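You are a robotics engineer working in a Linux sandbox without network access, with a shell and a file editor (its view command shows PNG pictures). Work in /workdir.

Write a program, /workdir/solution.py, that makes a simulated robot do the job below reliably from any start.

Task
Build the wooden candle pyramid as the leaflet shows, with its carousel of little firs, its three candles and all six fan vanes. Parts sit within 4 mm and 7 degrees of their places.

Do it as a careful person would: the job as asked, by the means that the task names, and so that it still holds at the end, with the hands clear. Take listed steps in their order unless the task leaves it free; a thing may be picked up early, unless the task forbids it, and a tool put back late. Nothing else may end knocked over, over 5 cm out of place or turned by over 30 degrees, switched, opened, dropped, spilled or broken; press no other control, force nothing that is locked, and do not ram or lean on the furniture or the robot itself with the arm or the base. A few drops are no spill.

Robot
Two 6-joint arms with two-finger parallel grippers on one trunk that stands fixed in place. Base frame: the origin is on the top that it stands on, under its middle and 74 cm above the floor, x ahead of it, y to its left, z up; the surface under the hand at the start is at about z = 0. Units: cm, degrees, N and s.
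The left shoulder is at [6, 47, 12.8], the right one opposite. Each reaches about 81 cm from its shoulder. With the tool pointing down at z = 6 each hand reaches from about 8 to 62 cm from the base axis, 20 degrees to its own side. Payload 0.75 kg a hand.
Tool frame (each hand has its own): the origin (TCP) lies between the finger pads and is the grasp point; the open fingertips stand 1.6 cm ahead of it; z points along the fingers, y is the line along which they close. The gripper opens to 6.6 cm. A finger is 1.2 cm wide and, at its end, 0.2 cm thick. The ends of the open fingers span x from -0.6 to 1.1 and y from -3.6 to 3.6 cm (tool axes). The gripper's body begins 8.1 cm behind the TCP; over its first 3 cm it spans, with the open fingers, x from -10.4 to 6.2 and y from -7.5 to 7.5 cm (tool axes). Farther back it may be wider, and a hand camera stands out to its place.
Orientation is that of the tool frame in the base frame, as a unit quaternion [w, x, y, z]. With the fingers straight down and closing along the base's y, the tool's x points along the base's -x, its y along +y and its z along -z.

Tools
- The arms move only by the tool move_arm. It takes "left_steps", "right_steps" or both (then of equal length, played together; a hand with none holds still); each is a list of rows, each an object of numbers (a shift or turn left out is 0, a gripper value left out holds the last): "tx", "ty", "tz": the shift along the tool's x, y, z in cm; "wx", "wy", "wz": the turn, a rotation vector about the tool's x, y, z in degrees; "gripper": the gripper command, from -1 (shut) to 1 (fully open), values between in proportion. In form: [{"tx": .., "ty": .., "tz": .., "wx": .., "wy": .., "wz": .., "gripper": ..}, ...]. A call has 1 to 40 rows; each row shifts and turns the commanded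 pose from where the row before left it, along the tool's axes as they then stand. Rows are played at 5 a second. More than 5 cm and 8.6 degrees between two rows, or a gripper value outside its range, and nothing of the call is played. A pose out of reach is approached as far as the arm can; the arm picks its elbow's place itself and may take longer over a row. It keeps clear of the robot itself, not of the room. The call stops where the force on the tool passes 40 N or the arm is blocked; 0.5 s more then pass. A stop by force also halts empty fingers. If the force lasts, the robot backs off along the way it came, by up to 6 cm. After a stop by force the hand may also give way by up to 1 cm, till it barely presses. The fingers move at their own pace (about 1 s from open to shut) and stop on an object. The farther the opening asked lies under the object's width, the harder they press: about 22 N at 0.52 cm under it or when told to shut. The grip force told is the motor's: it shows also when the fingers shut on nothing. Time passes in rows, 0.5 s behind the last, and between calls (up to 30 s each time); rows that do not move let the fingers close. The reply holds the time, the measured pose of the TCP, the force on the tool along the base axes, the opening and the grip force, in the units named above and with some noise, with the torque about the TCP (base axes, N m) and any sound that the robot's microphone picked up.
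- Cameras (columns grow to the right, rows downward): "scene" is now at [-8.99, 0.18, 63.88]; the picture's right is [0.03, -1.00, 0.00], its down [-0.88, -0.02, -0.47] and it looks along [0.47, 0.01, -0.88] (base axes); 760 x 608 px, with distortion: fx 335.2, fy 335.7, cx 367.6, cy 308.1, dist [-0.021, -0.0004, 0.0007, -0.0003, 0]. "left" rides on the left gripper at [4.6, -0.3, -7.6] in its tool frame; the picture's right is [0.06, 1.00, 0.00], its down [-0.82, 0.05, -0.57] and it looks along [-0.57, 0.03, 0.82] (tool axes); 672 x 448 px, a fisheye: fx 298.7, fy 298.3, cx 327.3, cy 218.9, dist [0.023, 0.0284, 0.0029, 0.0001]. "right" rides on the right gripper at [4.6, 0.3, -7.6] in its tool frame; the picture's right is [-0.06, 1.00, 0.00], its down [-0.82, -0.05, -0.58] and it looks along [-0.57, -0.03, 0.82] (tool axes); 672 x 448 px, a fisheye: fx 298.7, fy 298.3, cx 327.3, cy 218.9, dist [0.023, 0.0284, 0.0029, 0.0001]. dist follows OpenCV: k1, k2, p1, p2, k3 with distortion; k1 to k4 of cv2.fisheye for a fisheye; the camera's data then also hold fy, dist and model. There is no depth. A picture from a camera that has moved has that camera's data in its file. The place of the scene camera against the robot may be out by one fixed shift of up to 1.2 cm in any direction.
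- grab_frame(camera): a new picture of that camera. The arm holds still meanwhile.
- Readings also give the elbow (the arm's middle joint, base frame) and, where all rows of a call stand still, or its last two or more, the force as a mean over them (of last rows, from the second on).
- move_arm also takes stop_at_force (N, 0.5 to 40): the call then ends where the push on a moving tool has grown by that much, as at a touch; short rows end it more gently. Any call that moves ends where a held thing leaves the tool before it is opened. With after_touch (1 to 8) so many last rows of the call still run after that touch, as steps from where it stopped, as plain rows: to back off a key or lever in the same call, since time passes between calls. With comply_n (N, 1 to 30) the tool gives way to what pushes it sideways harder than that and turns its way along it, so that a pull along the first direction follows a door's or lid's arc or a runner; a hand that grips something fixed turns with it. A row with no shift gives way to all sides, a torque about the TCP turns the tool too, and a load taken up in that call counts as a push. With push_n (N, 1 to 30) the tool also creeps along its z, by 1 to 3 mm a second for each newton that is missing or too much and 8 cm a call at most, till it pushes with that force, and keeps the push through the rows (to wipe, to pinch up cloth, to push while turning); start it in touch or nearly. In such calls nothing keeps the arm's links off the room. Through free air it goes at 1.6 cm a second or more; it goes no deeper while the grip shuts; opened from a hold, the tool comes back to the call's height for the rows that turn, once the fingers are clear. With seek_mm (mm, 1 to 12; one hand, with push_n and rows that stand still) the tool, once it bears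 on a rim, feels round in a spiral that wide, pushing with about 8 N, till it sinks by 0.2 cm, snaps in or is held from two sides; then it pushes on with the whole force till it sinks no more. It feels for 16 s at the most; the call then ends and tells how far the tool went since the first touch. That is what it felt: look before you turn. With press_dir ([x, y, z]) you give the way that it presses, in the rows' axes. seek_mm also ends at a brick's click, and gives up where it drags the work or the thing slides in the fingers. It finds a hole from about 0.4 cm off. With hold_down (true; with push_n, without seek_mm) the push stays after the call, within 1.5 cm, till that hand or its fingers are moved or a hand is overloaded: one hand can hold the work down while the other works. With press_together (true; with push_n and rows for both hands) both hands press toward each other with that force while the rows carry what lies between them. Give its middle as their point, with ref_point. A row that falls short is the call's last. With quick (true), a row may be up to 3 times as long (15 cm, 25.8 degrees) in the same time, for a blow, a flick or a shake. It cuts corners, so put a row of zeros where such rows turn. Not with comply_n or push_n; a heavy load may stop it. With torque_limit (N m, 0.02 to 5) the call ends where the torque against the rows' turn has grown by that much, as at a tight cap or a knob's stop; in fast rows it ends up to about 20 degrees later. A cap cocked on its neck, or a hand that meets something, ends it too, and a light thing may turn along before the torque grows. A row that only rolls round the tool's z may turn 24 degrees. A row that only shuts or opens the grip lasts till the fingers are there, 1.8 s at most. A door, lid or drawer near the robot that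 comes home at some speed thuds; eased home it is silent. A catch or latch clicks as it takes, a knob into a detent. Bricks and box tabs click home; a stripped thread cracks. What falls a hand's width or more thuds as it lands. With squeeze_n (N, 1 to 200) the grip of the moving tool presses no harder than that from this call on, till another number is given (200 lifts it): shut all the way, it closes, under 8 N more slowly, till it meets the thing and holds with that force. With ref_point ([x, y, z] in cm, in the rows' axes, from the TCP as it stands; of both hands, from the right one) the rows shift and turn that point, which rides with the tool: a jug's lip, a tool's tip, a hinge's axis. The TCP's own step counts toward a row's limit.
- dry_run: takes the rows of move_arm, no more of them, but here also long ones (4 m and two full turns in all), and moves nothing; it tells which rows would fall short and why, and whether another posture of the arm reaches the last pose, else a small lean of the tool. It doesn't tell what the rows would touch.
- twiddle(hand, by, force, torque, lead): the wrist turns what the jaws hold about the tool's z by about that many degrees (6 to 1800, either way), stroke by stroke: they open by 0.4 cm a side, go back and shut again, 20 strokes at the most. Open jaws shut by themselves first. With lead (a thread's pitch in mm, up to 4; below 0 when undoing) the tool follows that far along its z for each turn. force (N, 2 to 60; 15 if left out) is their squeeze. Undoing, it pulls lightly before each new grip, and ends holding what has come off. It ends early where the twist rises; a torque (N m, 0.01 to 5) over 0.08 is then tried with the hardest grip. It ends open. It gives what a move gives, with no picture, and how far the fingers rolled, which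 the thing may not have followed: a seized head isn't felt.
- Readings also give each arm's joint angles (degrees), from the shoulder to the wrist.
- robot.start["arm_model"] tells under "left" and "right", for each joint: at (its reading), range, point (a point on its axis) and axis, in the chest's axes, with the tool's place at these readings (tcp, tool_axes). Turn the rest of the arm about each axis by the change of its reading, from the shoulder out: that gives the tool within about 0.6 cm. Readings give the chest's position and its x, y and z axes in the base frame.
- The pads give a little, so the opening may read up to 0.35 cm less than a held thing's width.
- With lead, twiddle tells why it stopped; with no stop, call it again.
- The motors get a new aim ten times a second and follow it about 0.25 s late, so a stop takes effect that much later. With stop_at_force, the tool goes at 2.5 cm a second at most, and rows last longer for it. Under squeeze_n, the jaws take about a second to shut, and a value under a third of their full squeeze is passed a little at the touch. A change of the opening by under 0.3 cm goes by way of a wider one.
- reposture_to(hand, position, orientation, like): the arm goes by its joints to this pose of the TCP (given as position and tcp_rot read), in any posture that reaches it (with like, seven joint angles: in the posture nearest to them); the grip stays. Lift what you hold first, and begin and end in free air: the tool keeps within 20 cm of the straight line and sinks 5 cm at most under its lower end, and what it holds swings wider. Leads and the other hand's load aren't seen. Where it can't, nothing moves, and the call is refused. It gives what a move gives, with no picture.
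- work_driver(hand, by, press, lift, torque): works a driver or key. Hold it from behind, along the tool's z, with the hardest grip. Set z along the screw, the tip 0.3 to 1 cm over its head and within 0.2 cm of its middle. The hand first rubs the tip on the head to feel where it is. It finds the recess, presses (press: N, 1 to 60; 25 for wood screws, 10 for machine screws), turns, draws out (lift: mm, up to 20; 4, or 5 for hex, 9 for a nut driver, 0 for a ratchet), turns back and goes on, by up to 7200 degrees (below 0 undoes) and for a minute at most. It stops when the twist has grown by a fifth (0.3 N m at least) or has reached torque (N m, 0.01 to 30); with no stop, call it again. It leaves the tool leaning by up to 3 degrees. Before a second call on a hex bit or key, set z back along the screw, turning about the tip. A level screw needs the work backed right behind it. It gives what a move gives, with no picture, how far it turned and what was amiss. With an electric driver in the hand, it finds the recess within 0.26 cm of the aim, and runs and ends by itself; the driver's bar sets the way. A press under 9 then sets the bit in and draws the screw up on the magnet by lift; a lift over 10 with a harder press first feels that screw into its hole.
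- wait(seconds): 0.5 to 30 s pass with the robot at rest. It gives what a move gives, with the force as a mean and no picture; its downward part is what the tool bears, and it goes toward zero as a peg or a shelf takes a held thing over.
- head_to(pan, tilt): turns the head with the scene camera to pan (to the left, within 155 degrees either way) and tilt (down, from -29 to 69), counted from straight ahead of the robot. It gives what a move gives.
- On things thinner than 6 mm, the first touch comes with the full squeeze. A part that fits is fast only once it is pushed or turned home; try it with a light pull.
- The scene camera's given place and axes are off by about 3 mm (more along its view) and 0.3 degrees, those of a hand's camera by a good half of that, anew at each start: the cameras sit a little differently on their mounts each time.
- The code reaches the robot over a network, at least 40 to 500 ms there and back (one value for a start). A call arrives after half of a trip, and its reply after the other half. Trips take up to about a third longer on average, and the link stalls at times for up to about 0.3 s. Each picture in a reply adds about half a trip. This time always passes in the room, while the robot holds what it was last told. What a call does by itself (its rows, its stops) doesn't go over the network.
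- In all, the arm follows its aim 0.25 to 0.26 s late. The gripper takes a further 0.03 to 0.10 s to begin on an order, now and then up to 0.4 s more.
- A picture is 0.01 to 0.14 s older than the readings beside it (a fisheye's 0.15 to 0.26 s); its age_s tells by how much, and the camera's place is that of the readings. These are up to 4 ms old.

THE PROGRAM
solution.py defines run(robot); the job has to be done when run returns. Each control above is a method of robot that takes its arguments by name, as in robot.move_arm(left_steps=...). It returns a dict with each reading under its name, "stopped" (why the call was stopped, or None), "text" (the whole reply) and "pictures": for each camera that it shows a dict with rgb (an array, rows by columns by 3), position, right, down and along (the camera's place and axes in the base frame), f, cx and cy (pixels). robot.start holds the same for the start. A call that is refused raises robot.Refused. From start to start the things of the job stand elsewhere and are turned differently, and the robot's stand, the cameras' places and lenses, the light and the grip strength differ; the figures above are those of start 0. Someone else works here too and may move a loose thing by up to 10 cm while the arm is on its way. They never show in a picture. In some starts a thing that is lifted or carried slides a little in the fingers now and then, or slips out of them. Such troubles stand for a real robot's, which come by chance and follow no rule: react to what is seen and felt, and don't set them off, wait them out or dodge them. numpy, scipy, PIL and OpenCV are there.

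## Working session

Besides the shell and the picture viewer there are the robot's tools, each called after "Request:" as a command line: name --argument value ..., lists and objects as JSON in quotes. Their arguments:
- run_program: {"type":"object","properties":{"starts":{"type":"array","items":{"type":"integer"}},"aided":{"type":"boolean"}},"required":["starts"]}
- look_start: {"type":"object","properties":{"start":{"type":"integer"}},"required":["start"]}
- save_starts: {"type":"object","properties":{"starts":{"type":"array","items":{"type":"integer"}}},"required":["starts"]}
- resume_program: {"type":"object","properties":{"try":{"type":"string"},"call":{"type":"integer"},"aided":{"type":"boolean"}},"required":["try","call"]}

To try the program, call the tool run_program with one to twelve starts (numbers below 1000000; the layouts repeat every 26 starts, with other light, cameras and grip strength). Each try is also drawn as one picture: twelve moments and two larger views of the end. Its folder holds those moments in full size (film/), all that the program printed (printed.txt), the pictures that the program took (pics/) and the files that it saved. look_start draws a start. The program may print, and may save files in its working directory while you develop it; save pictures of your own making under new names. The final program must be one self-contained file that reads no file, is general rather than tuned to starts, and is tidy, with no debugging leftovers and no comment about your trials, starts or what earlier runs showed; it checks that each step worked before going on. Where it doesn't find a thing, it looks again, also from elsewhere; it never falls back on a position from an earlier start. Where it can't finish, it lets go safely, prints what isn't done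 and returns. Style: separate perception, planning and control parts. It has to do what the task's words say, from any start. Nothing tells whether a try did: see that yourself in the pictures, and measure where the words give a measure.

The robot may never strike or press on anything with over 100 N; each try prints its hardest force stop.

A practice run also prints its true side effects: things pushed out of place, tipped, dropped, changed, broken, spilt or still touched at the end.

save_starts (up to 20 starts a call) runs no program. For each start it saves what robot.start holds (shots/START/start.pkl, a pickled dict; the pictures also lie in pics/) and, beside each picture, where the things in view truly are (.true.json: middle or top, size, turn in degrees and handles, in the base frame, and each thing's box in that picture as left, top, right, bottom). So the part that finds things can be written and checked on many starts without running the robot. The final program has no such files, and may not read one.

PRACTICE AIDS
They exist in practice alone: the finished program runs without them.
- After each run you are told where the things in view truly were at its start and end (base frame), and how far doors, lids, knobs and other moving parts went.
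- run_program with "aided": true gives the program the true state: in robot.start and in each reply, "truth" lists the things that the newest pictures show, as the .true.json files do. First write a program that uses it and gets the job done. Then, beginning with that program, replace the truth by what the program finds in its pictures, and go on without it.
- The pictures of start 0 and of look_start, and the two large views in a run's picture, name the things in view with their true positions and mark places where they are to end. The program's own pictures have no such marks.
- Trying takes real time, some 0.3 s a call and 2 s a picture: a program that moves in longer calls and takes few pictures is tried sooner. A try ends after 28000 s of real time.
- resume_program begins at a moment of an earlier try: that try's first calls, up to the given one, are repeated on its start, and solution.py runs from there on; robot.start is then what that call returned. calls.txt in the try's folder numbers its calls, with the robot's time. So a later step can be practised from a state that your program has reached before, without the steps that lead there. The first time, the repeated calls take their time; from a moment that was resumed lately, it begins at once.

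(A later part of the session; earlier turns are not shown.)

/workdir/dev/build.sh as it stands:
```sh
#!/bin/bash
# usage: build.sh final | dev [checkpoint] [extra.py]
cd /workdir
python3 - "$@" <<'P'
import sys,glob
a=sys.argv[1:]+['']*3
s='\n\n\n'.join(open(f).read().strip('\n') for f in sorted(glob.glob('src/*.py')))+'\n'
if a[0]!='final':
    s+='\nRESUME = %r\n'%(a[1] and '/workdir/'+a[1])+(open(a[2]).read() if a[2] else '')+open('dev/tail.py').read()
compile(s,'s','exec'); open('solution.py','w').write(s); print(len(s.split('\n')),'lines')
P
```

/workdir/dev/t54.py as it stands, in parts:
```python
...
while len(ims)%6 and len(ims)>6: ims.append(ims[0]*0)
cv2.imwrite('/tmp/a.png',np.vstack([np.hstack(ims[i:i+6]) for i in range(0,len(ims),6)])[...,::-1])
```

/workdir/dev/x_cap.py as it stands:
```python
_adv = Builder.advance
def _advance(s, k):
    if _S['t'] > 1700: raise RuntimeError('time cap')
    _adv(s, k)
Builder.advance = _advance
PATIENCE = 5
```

Request:
run_program --starts '[282,283,284,285,286,287,288,289,290,291]' --aided false

```text
start 282: the program ran to its end; ended at 978 s after 520 calls; force stops 0; side effects: none; picture: runs/018_start282/film.png
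truly, at the start (base frame, cm): pyramid base middle [33.8, 6.5, 1.8], turned -88.0 degrees; spindle middle [41.9, -10.2, 9.4], turned -92.0 degrees; carousel disc middle [23.1, -23.9, 1.4], turned -132.0 degrees; three-armed yoke middle [44.8, -22.0, 1.4], turned -94.0 degrees; fan hub middle [48.6, -10.0, 2.4], turned -89.0 degrees; little fir middle [20.1, -7.4, 2.7], turned -100.0 degrees; pillar middle [25.8, -9.6, 7.4], turned -92.0 degrees; pyramid candle middle [40.4, 21.5, 3.9], turned -90.0 degrees; little fir middle [48.9, 7.5, 2.7], turned 0.0 degrees; pillar middle [31.1, -9.8, 7.4], turned -92.0 degrees; pyramid candle middle [45.7, 21.5, 3.9], turned -90.0 degrees; little fir middle [39.4, 44.7, 2.7], turned 61.0 degrees; pillar middle [36.4, -9.9, 7.4], turned -92.0 degrees; pyramid candle middle [51.0, 21.5, 3.9], turned -90.0 degrees; fan vane middle [24.5, 35.4, 2.6], turned 90.0 degrees; fan vane middle [13.1, 24.1, 0.7], turned -115.0 degrees
truly, at the end (base frame, cm): pyramid base middle [33.8, 6.5, 1.8], turned -88.0 degrees; spindle middle [33.8, 6.5, 9.2], turned -140.0 degrees; carousel disc middle [33.8, 6.5, 4.8], turned -80.0 degrees; three-armed yoke middle [35.4, 6.6, 12.9], turned -88.0 degrees; fan hub middle [33.8, 6.5, 18.4], turned -30.0 degrees; little fir middle [30.7, 5.9, 6.6], turned -47.0 degrees; pillar middle [40.4, 6.7, 6.8], turned -148.0 degrees; pyramid candle middle [25.5, 6.2, 5.3], turned -50.0 degrees; little fir middle [35.8, 4.1, 6.6], turned 51.0 degrees; pillar middle [30.3, 12.1, 6.8], turned -50.0 degrees; pyramid candle middle [38.2, -0.6, 5.3], turned -108.0 degrees; little fir middle [34.9, 9.5, 6.6], turned 110.0 degrees; pillar middle [30.7, 0.7, 6.8], turned 143.0 degrees; pyramid candle middle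 [37.7, 13.8, 5.3], turned 151.0 degrees; fan vane middle [28.1, 3.1, 18.4], turned -150.0 degrees; fan vane middle [39.6, 3.2, 18.4], turned -30.0 degrees
The pyramid is built.

start 283: the program ran to its end; ended at 996 s after 491 calls; force stops 0; side effects: none; picture: runs/018_start283/film.png
truly, at the start (base frame, cm): pyramid base middle [17.9, 7.5, 1.8], turned -84.0 degrees; spindle middle [30.6, -8.3, 9.4], turned -87.0 degrees; carousel disc middle [16.1, -23.2, 1.4], turned 18.0 degrees; three-armed yoke middle [31.9, -22.3, 1.4], turned -103.0 degrees; fan hub middle [34.6, 14.3, 2.4], turned 8.0 degrees; little fir middle [22.1, 44.1, 2.7], turned -159.0 degrees; pillar middle [14.5, -9.0, 7.4], turned -87.0 degrees; pyramid candle middle [35.4, 21.5, 3.9], turned -90.0 degrees; little fir middle [39.0, -1.8, 2.7], turned 127.0 degrees; pillar middle [19.8, -8.7, 7.4], turned -87.0 degrees; pyramid candle middle [40.7, 21.5, 3.9], turned -90.0 degrees; little fir middle [52.1, 30.9, 2.7], turned -158.0 degrees; pillar middle [25.1, -8.5, 7.4], turned -87.0 degrees; pyramid candle middle [46.0, 21.5, 3.9], turned -90.0 degrees; fan vane middle [17.6, 33.3, 2.6], turned 93.0 degrees; fan vane middle [22.9, 33.6, 2.6], turned 93.0 degrees
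truly, at the end (base frame, cm): pyramid base middle [17.9, 7.5, 1.8], turned -84.0 degrees; spindle middle [17.9, 7.5, 9.2], turned -144.0 degrees; carousel disc middle [17.9, 7.5, 4.8], turned 17.0 degrees; three-armed yoke middle [17.3, 6.0, 12.9], turned 156.0 degrees; fan hub middle [17.9, 7.5, 18.4], turned -92.0 degrees; little fir middle [20.1, 9.8, 6.6], turned -17.0 degrees; pillar middle [15.3, 1.4, 6.8], turned 6.0 degrees; pyramid candle middle [22.9, 0.8, 5.3], turned 97.0 degrees; pillar middle [14.0, 12.8, 6.8], turned -54.0 degrees; pyramid candle middle [21.2, 15.0, 5.3], turned -155.0 degrees; little fir middle [14.8, 8.2, 6.6], turned -113.0 degrees; pillar middle [24.5, 8.3, 6.8], turned -126.0 degrees; pyramid candle middle [9.7, 6.6, 5.3], turned -63.0 degrees; fan vane middle [17.7, 0.9, 18.4], turned -92.0 degrees; fan vane middle [12.3, 11.1, 18.4], turned 148.0 degrees; fan vane middle [23.5, 4.0, 18.4], turned -32.0 degrees
The pyramid is built.

start 284: the program ran to its end; ended at 1074 s after 553 calls; force stops 0; side effects: none; picture: runs/018_start284/film.png
truly, at the start (base frame, cm): pyramid base middle [33.6, 9.5, 1.8], turned -90.0 degrees; spindle middle [38.2, -3.9, 9.4], turned -84.0 degrees; carousel disc middle [16.1, -19.3, 1.4], turned -144.0 degrees; three-armed yoke middle [33.8, -16.7, 1.4], turned 173.0 degrees; fan hub middle [49.7, -2.6, 2.4], turned -91.0 degrees; little fir middle [11.4, 21.9, 0.9], turned -97.0 degrees; pillar middle [22.2, -5.3, 7.4], turned -84.0 degrees; pyramid candle middle [40.1, 27.2, 3.9], turned -89.0 degrees; little fir middle [48.0, 8.0, 2.7], turned -7.0 degrees; pillar middle [27.5, -4.8, 7.4], turned -84.0 degrees; pyramid candle middle [45.4, 27.3, 3.9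], turned -89.0 degrees; little fir middle [18.7, 21.7, 1.0], turned -32.0 degrees; pillar middle [32.7, -4.3, 7.4], turned -84.0 degrees; pyramid candle middle [50.7, 27.4, 3.9], turned -89.0 degrees; fan vane middle [24.5, 40.4, 2.6], turned 90.0 degrees; fan vane middle [7.9, 26.9, 1.2], turned 73.0 degrees
truly, at the end (base frame, cm): pyramid base middle [33.7, 9.6, 1.8], turned -90.0 degrees; spindle middle [33.6, 9.6, 9.2], turned -157.0 degrees; carousel disc middle [33.6, 9.6, 4.8], turned -89.0 degrees; three-armed yoke middle [32.8, 8.2, 12.9], turned 150.0 degrees; fan hub middle [33.6, 9.6, 18.4], turned -91.0 degrees; little fir middle [30.5, 9.6, 6.6], turned 136.0 degrees; pillar middle [30.3, 15.3, 6.8], turned -113.0 degrees; pyramid candle middle [25.4, 9.5, 5.3], turned -40.0 degrees; little fir middle [35.3, 6.9, 6.6], turned 83.0 degrees; pillar middle [30.4, 3.9, 6.8], turned -90.0 degrees; pyramid candle middle [37.9, 2.4, 5.3], turned -110.0 degrees; little fir middle [35.2, 12.4, 6.6], turned -63.0 degrees; pillar middle [40.3, 9.6, 6.8], turned 161.0 degrees; pyramid candle middle [37.8, 16.8, 5.3], turned 160.0 degrees; fan vane middle [39.4, 12.8, 18.4], turned 29.0 degrees; fan vane middle [33.5, 2.9, 18.4], turned -91.0 degrees
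The pyramid is built.

start 285: the program ran to its end; ended at 1139 s after 510 calls; force stops 0; side effects: none; picture: runs/018_start285/film.png
truly, at the start (base frame, cm): pyramid base middle [30.5, 12.6, 1.8], turned -88.0 degrees; spindle middle [35.1, -2.3, 9.4], turned -86.0 degrees; carousel disc middle [23.9, -16.2, 1.4], turned -79.0 degrees; three-armed yoke middle [44.6, -18.6, 1.4], turned -110.0 degrees; fan hub middle [41.6, -3.7, 2.4], turned -89.0 degrees; little fir middle [16.2, 26.3, 0.9], turned 78.0 degrees; pillar middle [19.0, -3.2, 7.4], turned -86.0 degrees; pyramid candle middle [38.8, 27.6, 3.9], turned -89.0 degrees; little fir middle [45.3, 22.6, 2.7], turned 12.0 degrees; pillar middle [24.3, -2.9, 7.4], turned -86.0 degrees; pyramid candle middle [44.1, 27.7, 3.9], turned -89.0 degrees; little fir middle [51.1, 20.0, 2.7], turned -130.0 degrees; pillar middle [29.6, -2.5, 7.4], turned -86.0 degrees; pyramid candle middle [49.4, 27.8, 3.9], turned -89.0 degrees; fan vane middle [21.1, 47.9, 0.7], turned -146.0 degrees; fan vane middle [49.1, 11.0, 0.7], turned -102.0 degrees
truly, at the end (base frame, cm): pyramid base middle [30.6, 12.6, 1.8], turned -88.0 degrees; spindle middle [30.6, 12.7, 9.2], turned -153.0 degrees; carousel disc middle [30.6, 12.6, 4.8], turned 156.0 degrees; three-armed yoke middle [29.7, 14.0, 12.9], turned 32.0 degrees; fan hub middle [30.6, 12.7, 18.4], turned -88.0 degrees; little fir middle [27.4, 12.3, 6.6], turned -54.0 degrees; pillar middle [27.5, 6.8, 6.8], turned -137.0 degrees; pyramid candle middle [34.5, 20.0, 5.3], turned 152.0 degrees; little fir middle [31.8, 15.5, 6.6], turned 170.0 degrees; pillar middle [37.2, 12.9, 6.8], turned -154.0 degrees; pyramid candle middle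 [35.0, 5.6, 5.3], turned -7.0 degrees; little fir middle [32.4, 10.0, 6.6], turned 47.0 degrees; pillar middle [27.0, 18.2, 6.8], turned 22.0 degrees; pyramid candle middle [22.3, 12.3, 5.3], turned -98.0 degrees; fan vane middle [24.7, 15.8, 18.4], turned 152.0 degrees; fan vane middle [36.2, 16.2, 18.3], turned 32.0 degrees
The pyramid is built.

start 286: the program ran to its end; ended at 1076 s after 540 calls; force stops 0; side effects: none; picture: runs/018_start286/film.png
truly, at the start (base frame, cm): pyramid base middle [33.8, 5.5, 1.8], turned -90.0 degrees; spindle middle [40.2, -8.5, 9.4], turned -92.0 degrees; carousel disc middle [21.5, -26.5, 1.4], turned 58.0 degrees; three-armed yoke middle [54.8, -25.0, 1.4], turned 1.0 degrees; fan hub middle [35.4, -16.6, 2.4], turned -5.0 degrees; little fir middle [18.6, 20.8, 2.7], turned -80.0 degrees; pillar middle [24.1, -7.9, 7.4], turned -92.0 degrees; pyramid candle middle [40.4, 21.5, 3.9], turned -90.0 degrees; little fir middle [47.9, 17.3, 2.7], turned 69.0 degrees; pillar middle [29.4, -8.1, 7.4], turned -92.0 degrees; pyramid candle middle [45.7, 21.5, 3.9], turned -90.0 degrees; little fir middle [47.6, 0.9, 2.7], turned -24.0 degrees; pillar middle [34.7, -8.2, 7.4], turned -92.0 degrees; pyramid candle middle [51.0, 21.5, 3.9], turned -90.0 degrees; fan vane middle [22.5, 41.3, 0.7], turned -32.0 degrees; fan vane middle [13.6, -8.6, 0.7], turned -103.0 degrees
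truly, at the end (base frame, cm): pyramid base middle [33.8, 5.5, 1.8], turned -90.0 degrees; spindle middle [33.8, 5.5, 9.2], turned -163.0 degrees; carousel disc middle [33.8, 5.5, 4.8], turned -91.0 degrees; three-armed yoke middle [33.0, 7.0, 12.9], turned 30.0 degrees; fan hub middle [33.8, 5.5, 18.4], turned 151.0 degrees; little fir middle [30.6, 5.6, 6.6], turned -117.0 degrees; pillar middle [30.5, 11.2, 6.8], turned -158.0 degrees; pyramid candle middle [25.6, 5.5, 5.3], turned -81.0 degrees; little fir middle [35.5, 8.2, 6.6], turned -76.0 degrees; pillar middle [40.5, 5.5, 6.8], turned -170.0 degrees; pyramid candle middle [37.9, -1.7, 5.3], turned -100.0 degrees; little fir middle [35.3, 2.7, 6.6], turned 32.0 degrees; pillar middle [30.5, -0.2, 6.8], turned -90.0 degrees; pyramid candle middle [38.0, 12.7, 5.3], turned 170.0 degrees; fan vane middle [33.7, 12.2, 18.3], turned 91.0 degrees; fan vane middle [39.6, 2.3, 18.4], turned -29.0 degrees
The pyramid is built.

start 287: the program ran to its end; ended at 968 s after 511 calls; force stops 0; side effects: none; picture: runs/018_start287/film.png
truly, at the start (base frame, cm): pyramid base middle [32.5, 5.4, 1.8], turned -89.0 degrees; spindle middle [42.7, -12.7, 9.4], turned -90.0 degrees; carousel disc middle [16.8, -19.2, 1.4], turned 103.0 degrees; three-armed yoke middle [45.1, -25.3, 1.4], turned -106.0 degrees; fan hub middle [48.6, -2.5, 2.4], turned 3.0 degrees; little fir middle [50.7, 7.4, 2.7], turned 23.0 degrees; pillar middle [26.6, -12.4, 7.4], turned -90.0 degrees; pyramid candle middle [39.5, 19.6, 3.9], turned -94.0 degrees; little fir middle [17.0, 36.5, 2.7], turned 127.0 degrees; pillar middle [31.9, -12.5, 7.4], turned -90.0 degrees; pyramid candle middle [44.8, 19.2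, 3.9], turned -94.0 degrees; little fir middle [18.1, 0.2, 2.7], turned -130.0 degrees; pillar middle [37.2, -12.5, 7.4], turned -90.0 degrees; pyramid candle middle [50.1, 18.8, 3.9], turned -94.0 degrees; fan vane middle [16.3, 26.4, 0.7], turned -93.0 degrees; fan vane middle [11.4, 9.5, 0.7], turned -93.0 degrees
truly, at the end (base frame, cm): pyramid base middle [32.5, 5.4, 1.8], turned -89.0 degrees; spindle middle [32.5, 5.4, 9.2], turned -157.0 degrees; carousel disc middle [32.5, 5.4, 4.8], turned 145.0 degrees; three-armed yoke middle [31.7, 6.9, 12.9], turned 31.0 degrees; fan hub middle [32.5, 5.4, 18.4], turned -29.0 degrees; little fir middle [29.4, 5.7, 6.6], turned 54.0 degrees; pillar middle [29.1, 11.1, 6.8], turned -130.0 degrees; pyramid candle middle [24.3, 5.2, 5.3], turned -53.0 degrees; little fir middle [34.3, 8.0, 6.6], turned 155.0 degrees; pillar middle [39.2, 5.6, 6.8], turned -18.0 degrees; pyramid candle middle [36.9, -1.7, 5.3], turned -48.0 degrees; little fir middle [33.8, 2.6, 6.6], turned -169.0 degrees; pillar middle [29.4, -0.4, 6.8], turned -109.0 degrees; pyramid candle middle [36.6, 12.6, 5.3], turned -168.0 degrees; fan vane middle [38.3, 2.2, 18.4], turned -29.0 degrees; fan vane middle [38.2, 8.8, 18.4], turned 31.0 degrees
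The pyramid is built.

start 288: the program ran to its end; ended at 1061 s after 582 calls; force stops 0; side effects: none; picture: runs/018_start288/film.png
truly, at the start (base frame, cm): pyramid base middle [36.7, 6.2, 1.8], turned -90.0 degrees; spindle middle [34.3, -13.2, 9.4], turned -95.0 degrees; carousel disc middle [22.4, -22.1, 1.4], turned -177.0 degrees; three-armed yoke middle [48.3, -25.8, 1.4], turned -86.0 degrees; fan hub middle [42.9, -11.7, 2.4], turned -68.0 degrees; little fir middle [19.0, 42.9, 2.7], turned -9.0 degrees; pillar middle [18.3, -11.6, 7.4], turned -95.0 degrees; pyramid candle middle [39.1, 21.6, 3.9], turned -90.0 degrees; little fir middle [18.4, 34.4, 2.7], turned 166.0 degrees; pillar middle [23.5, -12.0, 7.4], turned -95.0 degrees; pyramid candle middle [44.4, 21.7, 3.9], turned -90.0 degrees; little fir middle [16.7, 17.6, 2.7], turned -55.0 degrees; pillar middle [28.8, -12.5, 7.4], turned -95.0 degrees; pyramid candle middle [49.7, 21.7, 3.9], turned -90.0 degrees; fan vane middle [15.5, 5.9, 0.7], turned -141.0 degrees; fan vane middle [29.8, 35.4, 2.6], turned 90.0 degrees
truly, at the end (base frame, cm): pyramid base middle [36.7, 6.3, 1.8], turned -90.0 degrees; spindle middle [36.7, 6.3, 9.2], turned -136.0 degrees; carousel disc middle [36.7, 6.3, 4.8], turned 46.0 degrees; three-armed yoke middle [38.4, 6.3, 12.9], turned -90.0 degrees; fan hub middle [36.7, 6.3, 18.4], turned -151.0 degrees; little fir middle [33.7, 5.4, 6.6], turned -136.0 degrees; pillar middle [43.4, 6.2, 6.8], turned -152.0 degrees; pyramid candle middle [28.5, 6.3, 5.3], turned -51.0 degrees; little fir middle [37.4, 9.4, 6.6], turned 14.0 degrees; pillar middle [33.5, 12.0, 6.8], turned -79.0 degrees; pyramid candle middle [40.8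, -1.0, 5.3], turned -136.0 degrees; little fir middle [39.0, 4.1, 6.6], turned -9.0 degrees; pillar middle [33.4, 0.6, 6.8], turned 164.0 degrees; pyramid candle middle [40.9, 13.4, 5.3], turned -160.0 degrees; fan vane middle [42.4, 2.9, 18.4], turned -31.0 degrees; fan vane middle [36.9, 13.0, 18.3], turned 89.0 degrees
Setback: stopped in row 8 (right hand): the held thing left the tool; the commanded pose is now the measured one
The pyramid is built.

start 289: the program ran to its end; ended at 931 s after 502 calls; force stops 0; side effects: none; picture: runs/018_start289/film.png
truly, at the start (base frame, cm): pyramid base middle [36.1, 5.6, 1.8], turned -95.0 degrees; spindle middle [37.2, -12.4, 9.4], turned -91.0 degrees; carousel disc middle [32.2, -23.4, 1.4], turned -151.0 degrees; three-armed yoke middle [49.1, -26.4, 1.4], turned 180.0 degrees; fan hub middle [44.3, -10.8, 2.4], turned -77.0 degrees; little fir middle [15.2, 1.8, 2.7], turned 118.0 degrees; pillar middle [21.2, -12.1, 7.4], turned -91.0 degrees; pyramid candle middle [34.6, 22.4, 3.9], turned -86.0 degrees; little fir middle [37.4, 44.6, 2.7], turned 150.0 degrees; pillar middle [26.5, -12.1, 7.4], turned -91.0 degrees; pyramid candle middle [39.8, 22.8, 3.9], turned -86.0 degrees; little fir middle [17.3, 10.1, 2.7], turned -5.0 degrees; pillar middle [31.8, -12.2, 7.4], turned -91.0 degrees; pyramid candle middle [45.1, 23.2, 3.9], turned -86.0 degrees; fan vane middle [3.9, 22.9, 0.7], turned 92.0 degrees; fan vane middle [22.5, 47.2, 0.7], turned -165.0 degrees
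truly, at the end (base frame, cm): pyramid base middle [36.2, 5.7, 1.8], turned -95.0 degrees; spindle middle [36.1, 5.8, 9.2], turned -158.0 degrees; carousel disc middle [36.1, 5.7, 4.8], turned 156.0 degrees; three-armed yoke middle [35.1, 4.4, 12.9], turned 145.0 degrees; fan hub middle [36.0, 5.8, 18.4], turned -30.0 degrees; little fir middle [32.9, 5.4, 6.6], turned -2.0 degrees; pillar middle [33.4, 11.7, 6.8], turned -67.0 degrees; pyramid candle middle [27.9, 6.5, 5.3], turned -55.0 degrees; little fir middle [37.4, 8.6, 6.6], turned -172.0 degrees; pyramid candle middle [39.6, -1.8, 5.3], turned -14.0 degrees; little fir middle [38.0, 3.2, 6.6], turned -19.0 degrees; pillar middle [32.4, 0.3, 6.8], turned -103.0 degrees; pyramid candle middle [41.0, 12.5, 5.3], turned 165.0 degrees; fan vane middle [36.0, 12.4, 18.3], turned 90.0 degrees; fan vane middle [41.7, 2.5, 18.5], turned -30.0 degrees; fan vane middle [41.7, 9.1, 18.4], turned 30.0 degrees
The pyramid is built.

start 290: the program ran to its end; ended at 969 s after 505 calls; force stops 0; side effects: none; picture: runs/018_start290/film.png
truly, at the start (base frame, cm): pyramid base middle [29.2, 7.1, 1.8], turned 92.0 degrees; spindle middle [39.9, -9.3, 9.4], turned -85.0 degrees; carousel disc middle [22.1, -25.0, 1.4], turned 139.0 degrees; three-armed yoke middle [44.5, -23.9, 1.4], turned 82.0 degrees; fan hub middle [47.7, -10.3, 2.4], turned -172.0 degrees; little fir middle [15.0, -3.2, 2.7], turned 85.0 degrees; pillar middle [23.8, -10.6, 7.4], turned -85.0 degrees; pyramid candle middle [39.0, 21.9, 3.9], turned -87.0 degrees; little fir middle [15.3, 20.6, 2.7], turned -13.0 degrees; pillar middle [29.1, -10.1, 7.4], turned -85.0 degrees; pyramid candle middle [44.3, 22.2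, 3.9], turned -87.0 degrees; little fir middle [50.3, 12.7, 2.7], turned -110.0 degrees; pillar middle [34.4, -9.7, 7.4], turned -85.0 degrees; pyramid candle middle [49.6, 22.5, 3.9], turned -87.0 degrees; fan vane middle [24.5, 35.4, 2.6], turned 90.0 degrees; fan vane middle [4.6, 28.0, 0.7], turned -118.0 degrees
truly, at the end (base frame, cm): pyramid base middle [29.3, 7.0, 1.8], turned 92.0 degrees; spindle middle [29.3, 7.0, 9.2], turned -147.0 degrees; carousel disc middle [29.3, 7.0, 4.8], turned 29.0 degrees; three-armed yoke middle [27.6, 7.0, 12.9], turned 92.0 degrees; fan hub middle [29.3, 7.0, 18.4], turned 152.0 degrees; little fir middle [30.9, 9.8, 6.6], turned 117.0 degrees; pillar middle [32.4, 12.9, 6.8], turned -128.0 degrees; pyramid candle middle [25.0, 14.1, 5.3], turned -177.0 degrees; little fir middle [30.8, 4.3, 6.6], turned 45.0 degrees; pillar middle [22.7, 6.8, 6.8], turned -79.0 degrees; pyramid candle middle [25.4, -0.3, 5.3], turned -39.0 degrees; little fir middle [26.1, 7.1, 6.6], turned -113.0 degrees; pillar middle [32.7, 1.4, 6.8], turned -28.0 degrees; pyramid candle middle [37.6, 7.3, 5.3], turned 161.0 degrees; fan vane middle [35.0, 10.5, 18.4], turned 32.0 degrees; fan vane middle [35.1, 3.9, 18.4], turned -28.0 degrees
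Setback: the vane is far from where it was meant to be
The pyramid is built.

start 291: the program ran to its end; ended at 1226 s after 525 calls; force stops 0; side effects: none; picture: runs/018_start291/film.png
truly, at the start (base frame, cm): pyramid base middle [40.7, 5.7, 1.8], turned 178.0 degrees; spindle middle [31.6, -12.5, 9.4], turned -100.0 degrees; carousel disc middle [25.6, -23.4, 1.4], turned 179.0 degrees; three-armed yoke middle [44.4, -24.1, 1.4], turned -94.0 degrees; fan hub middle [47.2, -10.3, 2.4], turned -92.0 degrees; little fir middle [14.8, 1.0, 2.7], turned 108.0 degrees; pillar middle [15.8, -9.7, 7.4], turned -100.0 degrees; pyramid candle middle [40.4, 21.5, 3.9], turned -90.0 degrees; little fir middle [20.0, 18.0, 2.7], turned 174.0 degrees; pillar middle [21.0, -10.6, 7.4], turned -100.0 degrees; pyramid candle middle [45.7, 21.5, 3.9], turned -90.0 degrees; little fir middle [50.9, 44.9, 2.7], turned 50.0 degrees; pillar middle [26.2, -11.4, 7.4], turned -100.0 degrees; pyramid candle middle [51.0, 21.5, 3.9], turned -90.0 degrees; fan vane middle [20.4, 42.4, 0.7], turned 149.0 degrees; fan vane middle [66.3, 38.2, 0.7], turned 66.0 degrees
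truly, at the end (base frame, cm): pyramid base middle [40.8, 5.8, 1.8], turned 178.0 degrees; spindle middle [40.8, 5.8, 9.2], turned -159.0 degrees; carousel disc middle [40.8, 5.8, 4.8], turned 150.0 degrees; three-armed yoke middle [40.8, 4.2, 12.9], turned 178.0 degrees; fan hub middle [40.7, 5.8, 18.4], turned -30.0 degrees; little fir middle [42.4, 3.0, 6.6], turned 27.0 degrees; pillar middle [35.2, 9.2, 6.8], turned -114.0 degrees; pyramid candle middle [41.1, 14.0, 5.3], turned -132.0 degrees; little fir middle [37.6, 5.8, 6.6], turned 137.0 degrees; pillar middle [40.6, -0.8, 6.8], turned -82.0 degrees; pyramid candle middle [33.5, 1.9, 5.3], turned -26.0 degrees; little fir middle [42.4, 8.5, 6.6], turned 21.0 degrees; pillar middle [46.6, 8.9, 6.8], turned 167.0 degrees; pyramid candle middle [47.8, 1.4, 5.3], turned -164.0 degrees; fan vane middle [46.5, 9.1, 18.4], turned 30.0 degrees; fan vane middle [46.4, 2.4, 18.4], turned -30.0 degrees
The pyramid is built.
```

```bash
cd /workdir; ls runs/018_start282 runs/018_start282/film; ls runs/018_start282/pics | tail -5; python3 -c "
from PIL import Image
import glob
for f in sorted(glob.glob('runs/018_start282/film/*')): print(f, Image.open(f).size)"; cat runs/018_start288/printed.txt
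```

```text
runs/018_start282:
calls.txt
film
film.png
pics
printed.txt
solution.py

runs/018_start282/film:
00_0s.png
01_48s.png
02_71s.png
03_112s.png
04_172s.png
05_255s.png
06_319s.png
07_449s.png
08_615s.png
09_812s.png
10_902s.png
11_978s.png
563_left.png
564_right.json
564_right.png
568_scene.json
568_scene.png
runs/018_start282/film/00_0s.png (640, 400)
runs/018_start282/film/01_48s.png (640, 400)
runs/018_start282/film/02_71s.png (640, 400)
runs/018_start282/film/03_112s.png (640, 400)
runs/018_start282/film/04_172s.png (640, 400)
runs/018_start282/film/05_255s.png (640, 400)
runs/018_start282/film/06_319s.png (640, 400)
runs/018_start282/film/07_449s.png (640, 400)
runs/018_start282/film/08_615s.png (640, 400)
runs/018_start282/film/09_812s.png (640, 400)
runs/018_start282/film/10_902s.png (640, 400)
runs/018_start282/film/11_978s.png (640, 400)
Setback: stopped in row 8 (right hand): the held thing left the tool; the commanded pose is now the measured one
The pyramid is built.
```

View /workdir/runs/018_start288/film.png

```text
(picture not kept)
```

```bash
cd /workdir; cat > dev/ends.py <<'P'
import sys,glob,json,re,numpy as np,cv2
run=sys.argv[1]; tiles=[]
for d in sorted(glob.glob('/workdir/runs/%s_start*'%run)):
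    f=sorted(glob.glob(d+'/pics/*_scene.png'),key=lambda s:int(s.split('/')[-1].split('_')[0]))[-1]
    im=cv2.imread(f); 
    # find the red yoke near the picture's middle
    b,g,r=[im[...,i].astype(float) for i in range(3)]
    m=((r>1.7*g)&(r>70)).astype(np.float32); m[:, :300]=0; m[:,520:]=0; m[:150]=0; m[380:]=0
    y,x=np.unravel_index(cv2.blur(m,(41,41)).argmax(),m.shape)
    t=cv2.resize(im[y-95:y+95,x-100:x+100],None,fx=2,fy=2,interpolation=cv2.INTER_CUBIC)
    cv2.putText(t,d.split('start')[-1],(5,20),0,0.7,(0,255,255),2); tiles.append(t)
while len(tiles)%4: tiles.append(0*tiles[0])
cv2.imwrite('/tmp/a.png',np.vstack([np.hstack(tiles[i:i+4]) for i in range(0,len(tiles),4)]))
P
python3 dev/ends.py 018
```

```text
(no output)
```

View /tmp/a.png

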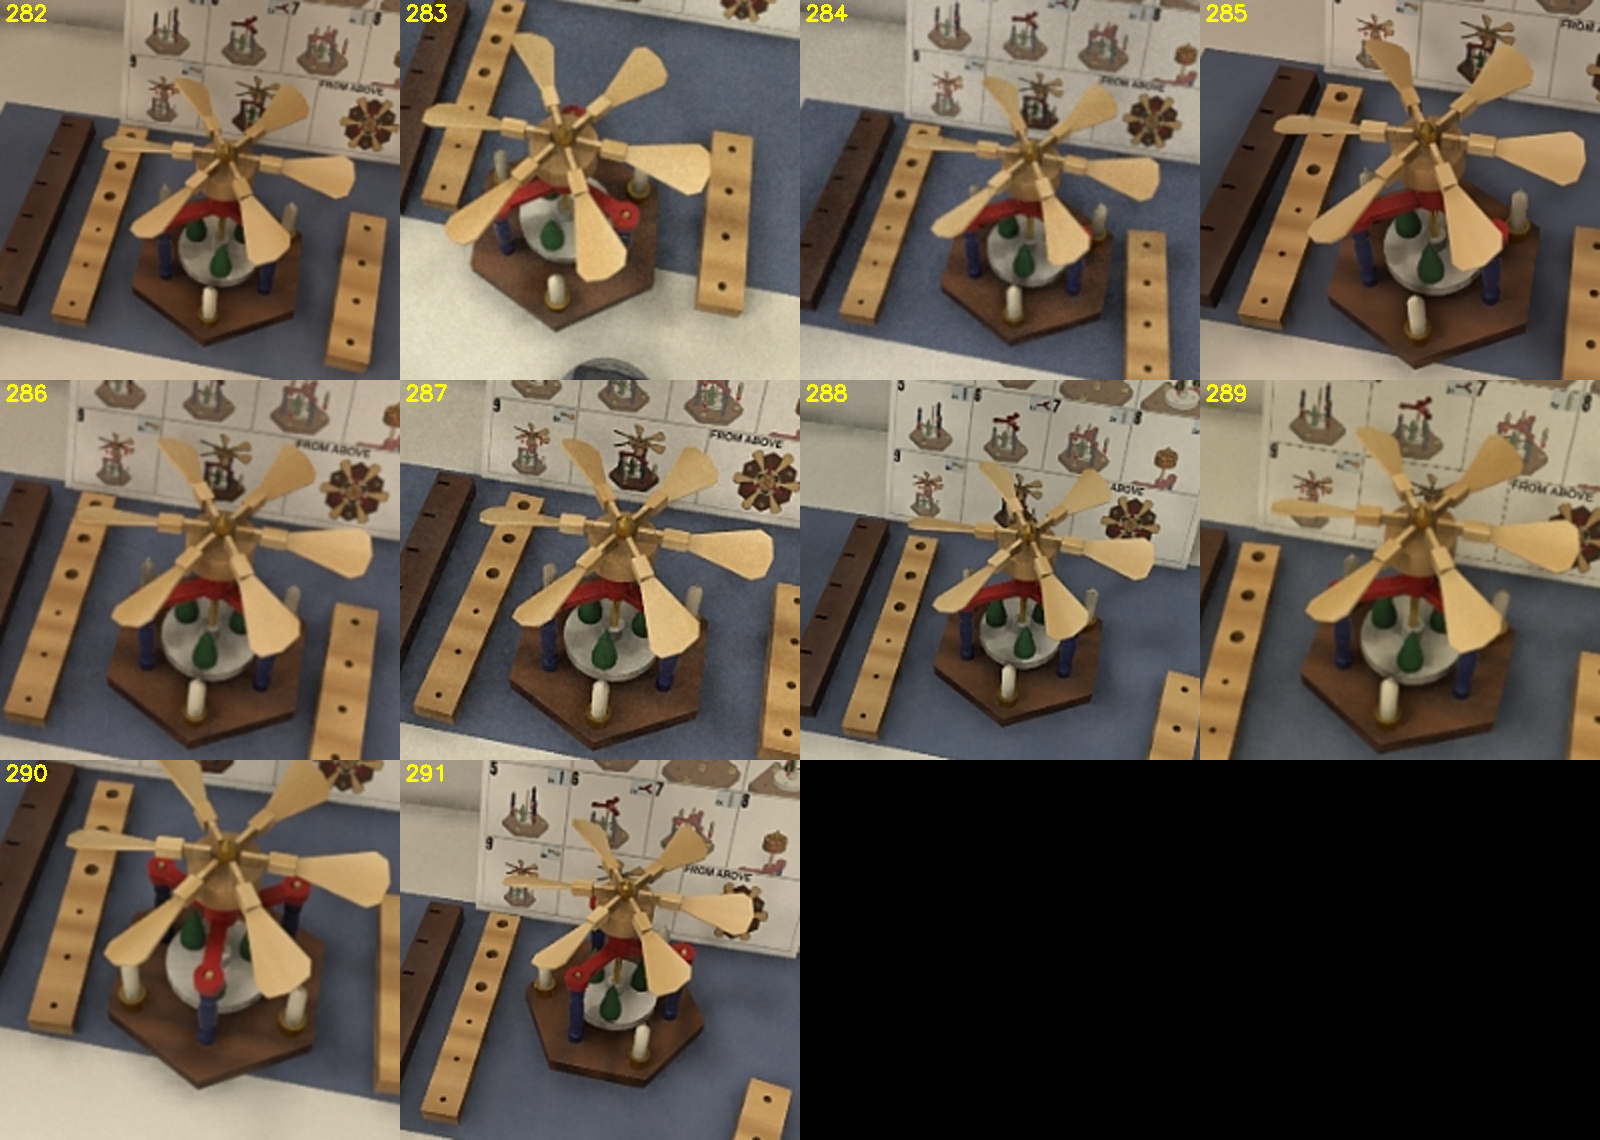

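```bash
cd /workdir; cp -r src dev/src_bak_0800; dev/build.sh dev "" dev/x_cap.py; cat dev/stats.py; cat dev/lg.sh
```

```text
2757 lines
import sys,re,glob
for f in sorted(glob.glob('/workdir/runs/%s*/log.txt'%sys.argv[1])):
    o=[]
    for l in open(f):
        if '=====' in l: w=l.split(); o.append(' '+w[3][:2]+(w[4] if w[3] in('vane',) else '')+':')
        elif not o: continue
        elif ' hold w' in l: o[-1]+='.'
        elif 'stirred' in l: o[-1]+='s'
        elif 'pushed' in l: o[-1]+='p'
        elif 'SETBACK' in l: o[-1]+='!'
        elif 'RELAY' in l and 'delivery' in l: o[-1]+='R'
    print(f.split('/')[3][4:],''.join(o).replace('...pp.','+'))
#!/bin/bash
# compact log: lg.sh run from to [grep]
sed -E "s/\| (left|right) joints allow a turn about the tool's z of: \[[^]]*\]//; s/array\(//g; s/\]\)/]/g; s/ +/ /g; s/\[ /[/g; s/ \]/]/g; s/ ,/,/g; s/g\[\] //; s/ cpu[0-9.]*//; s/([^0-9])0\./\1./g; s/, / /g" /workdir/runs/$1/log.txt | awk -v a=${2:-0} -v b=${3:-99999} '{n=substr($1,2)+0; if (n>=a && n<=b) print}' | grep -E "${4:-.}"
```

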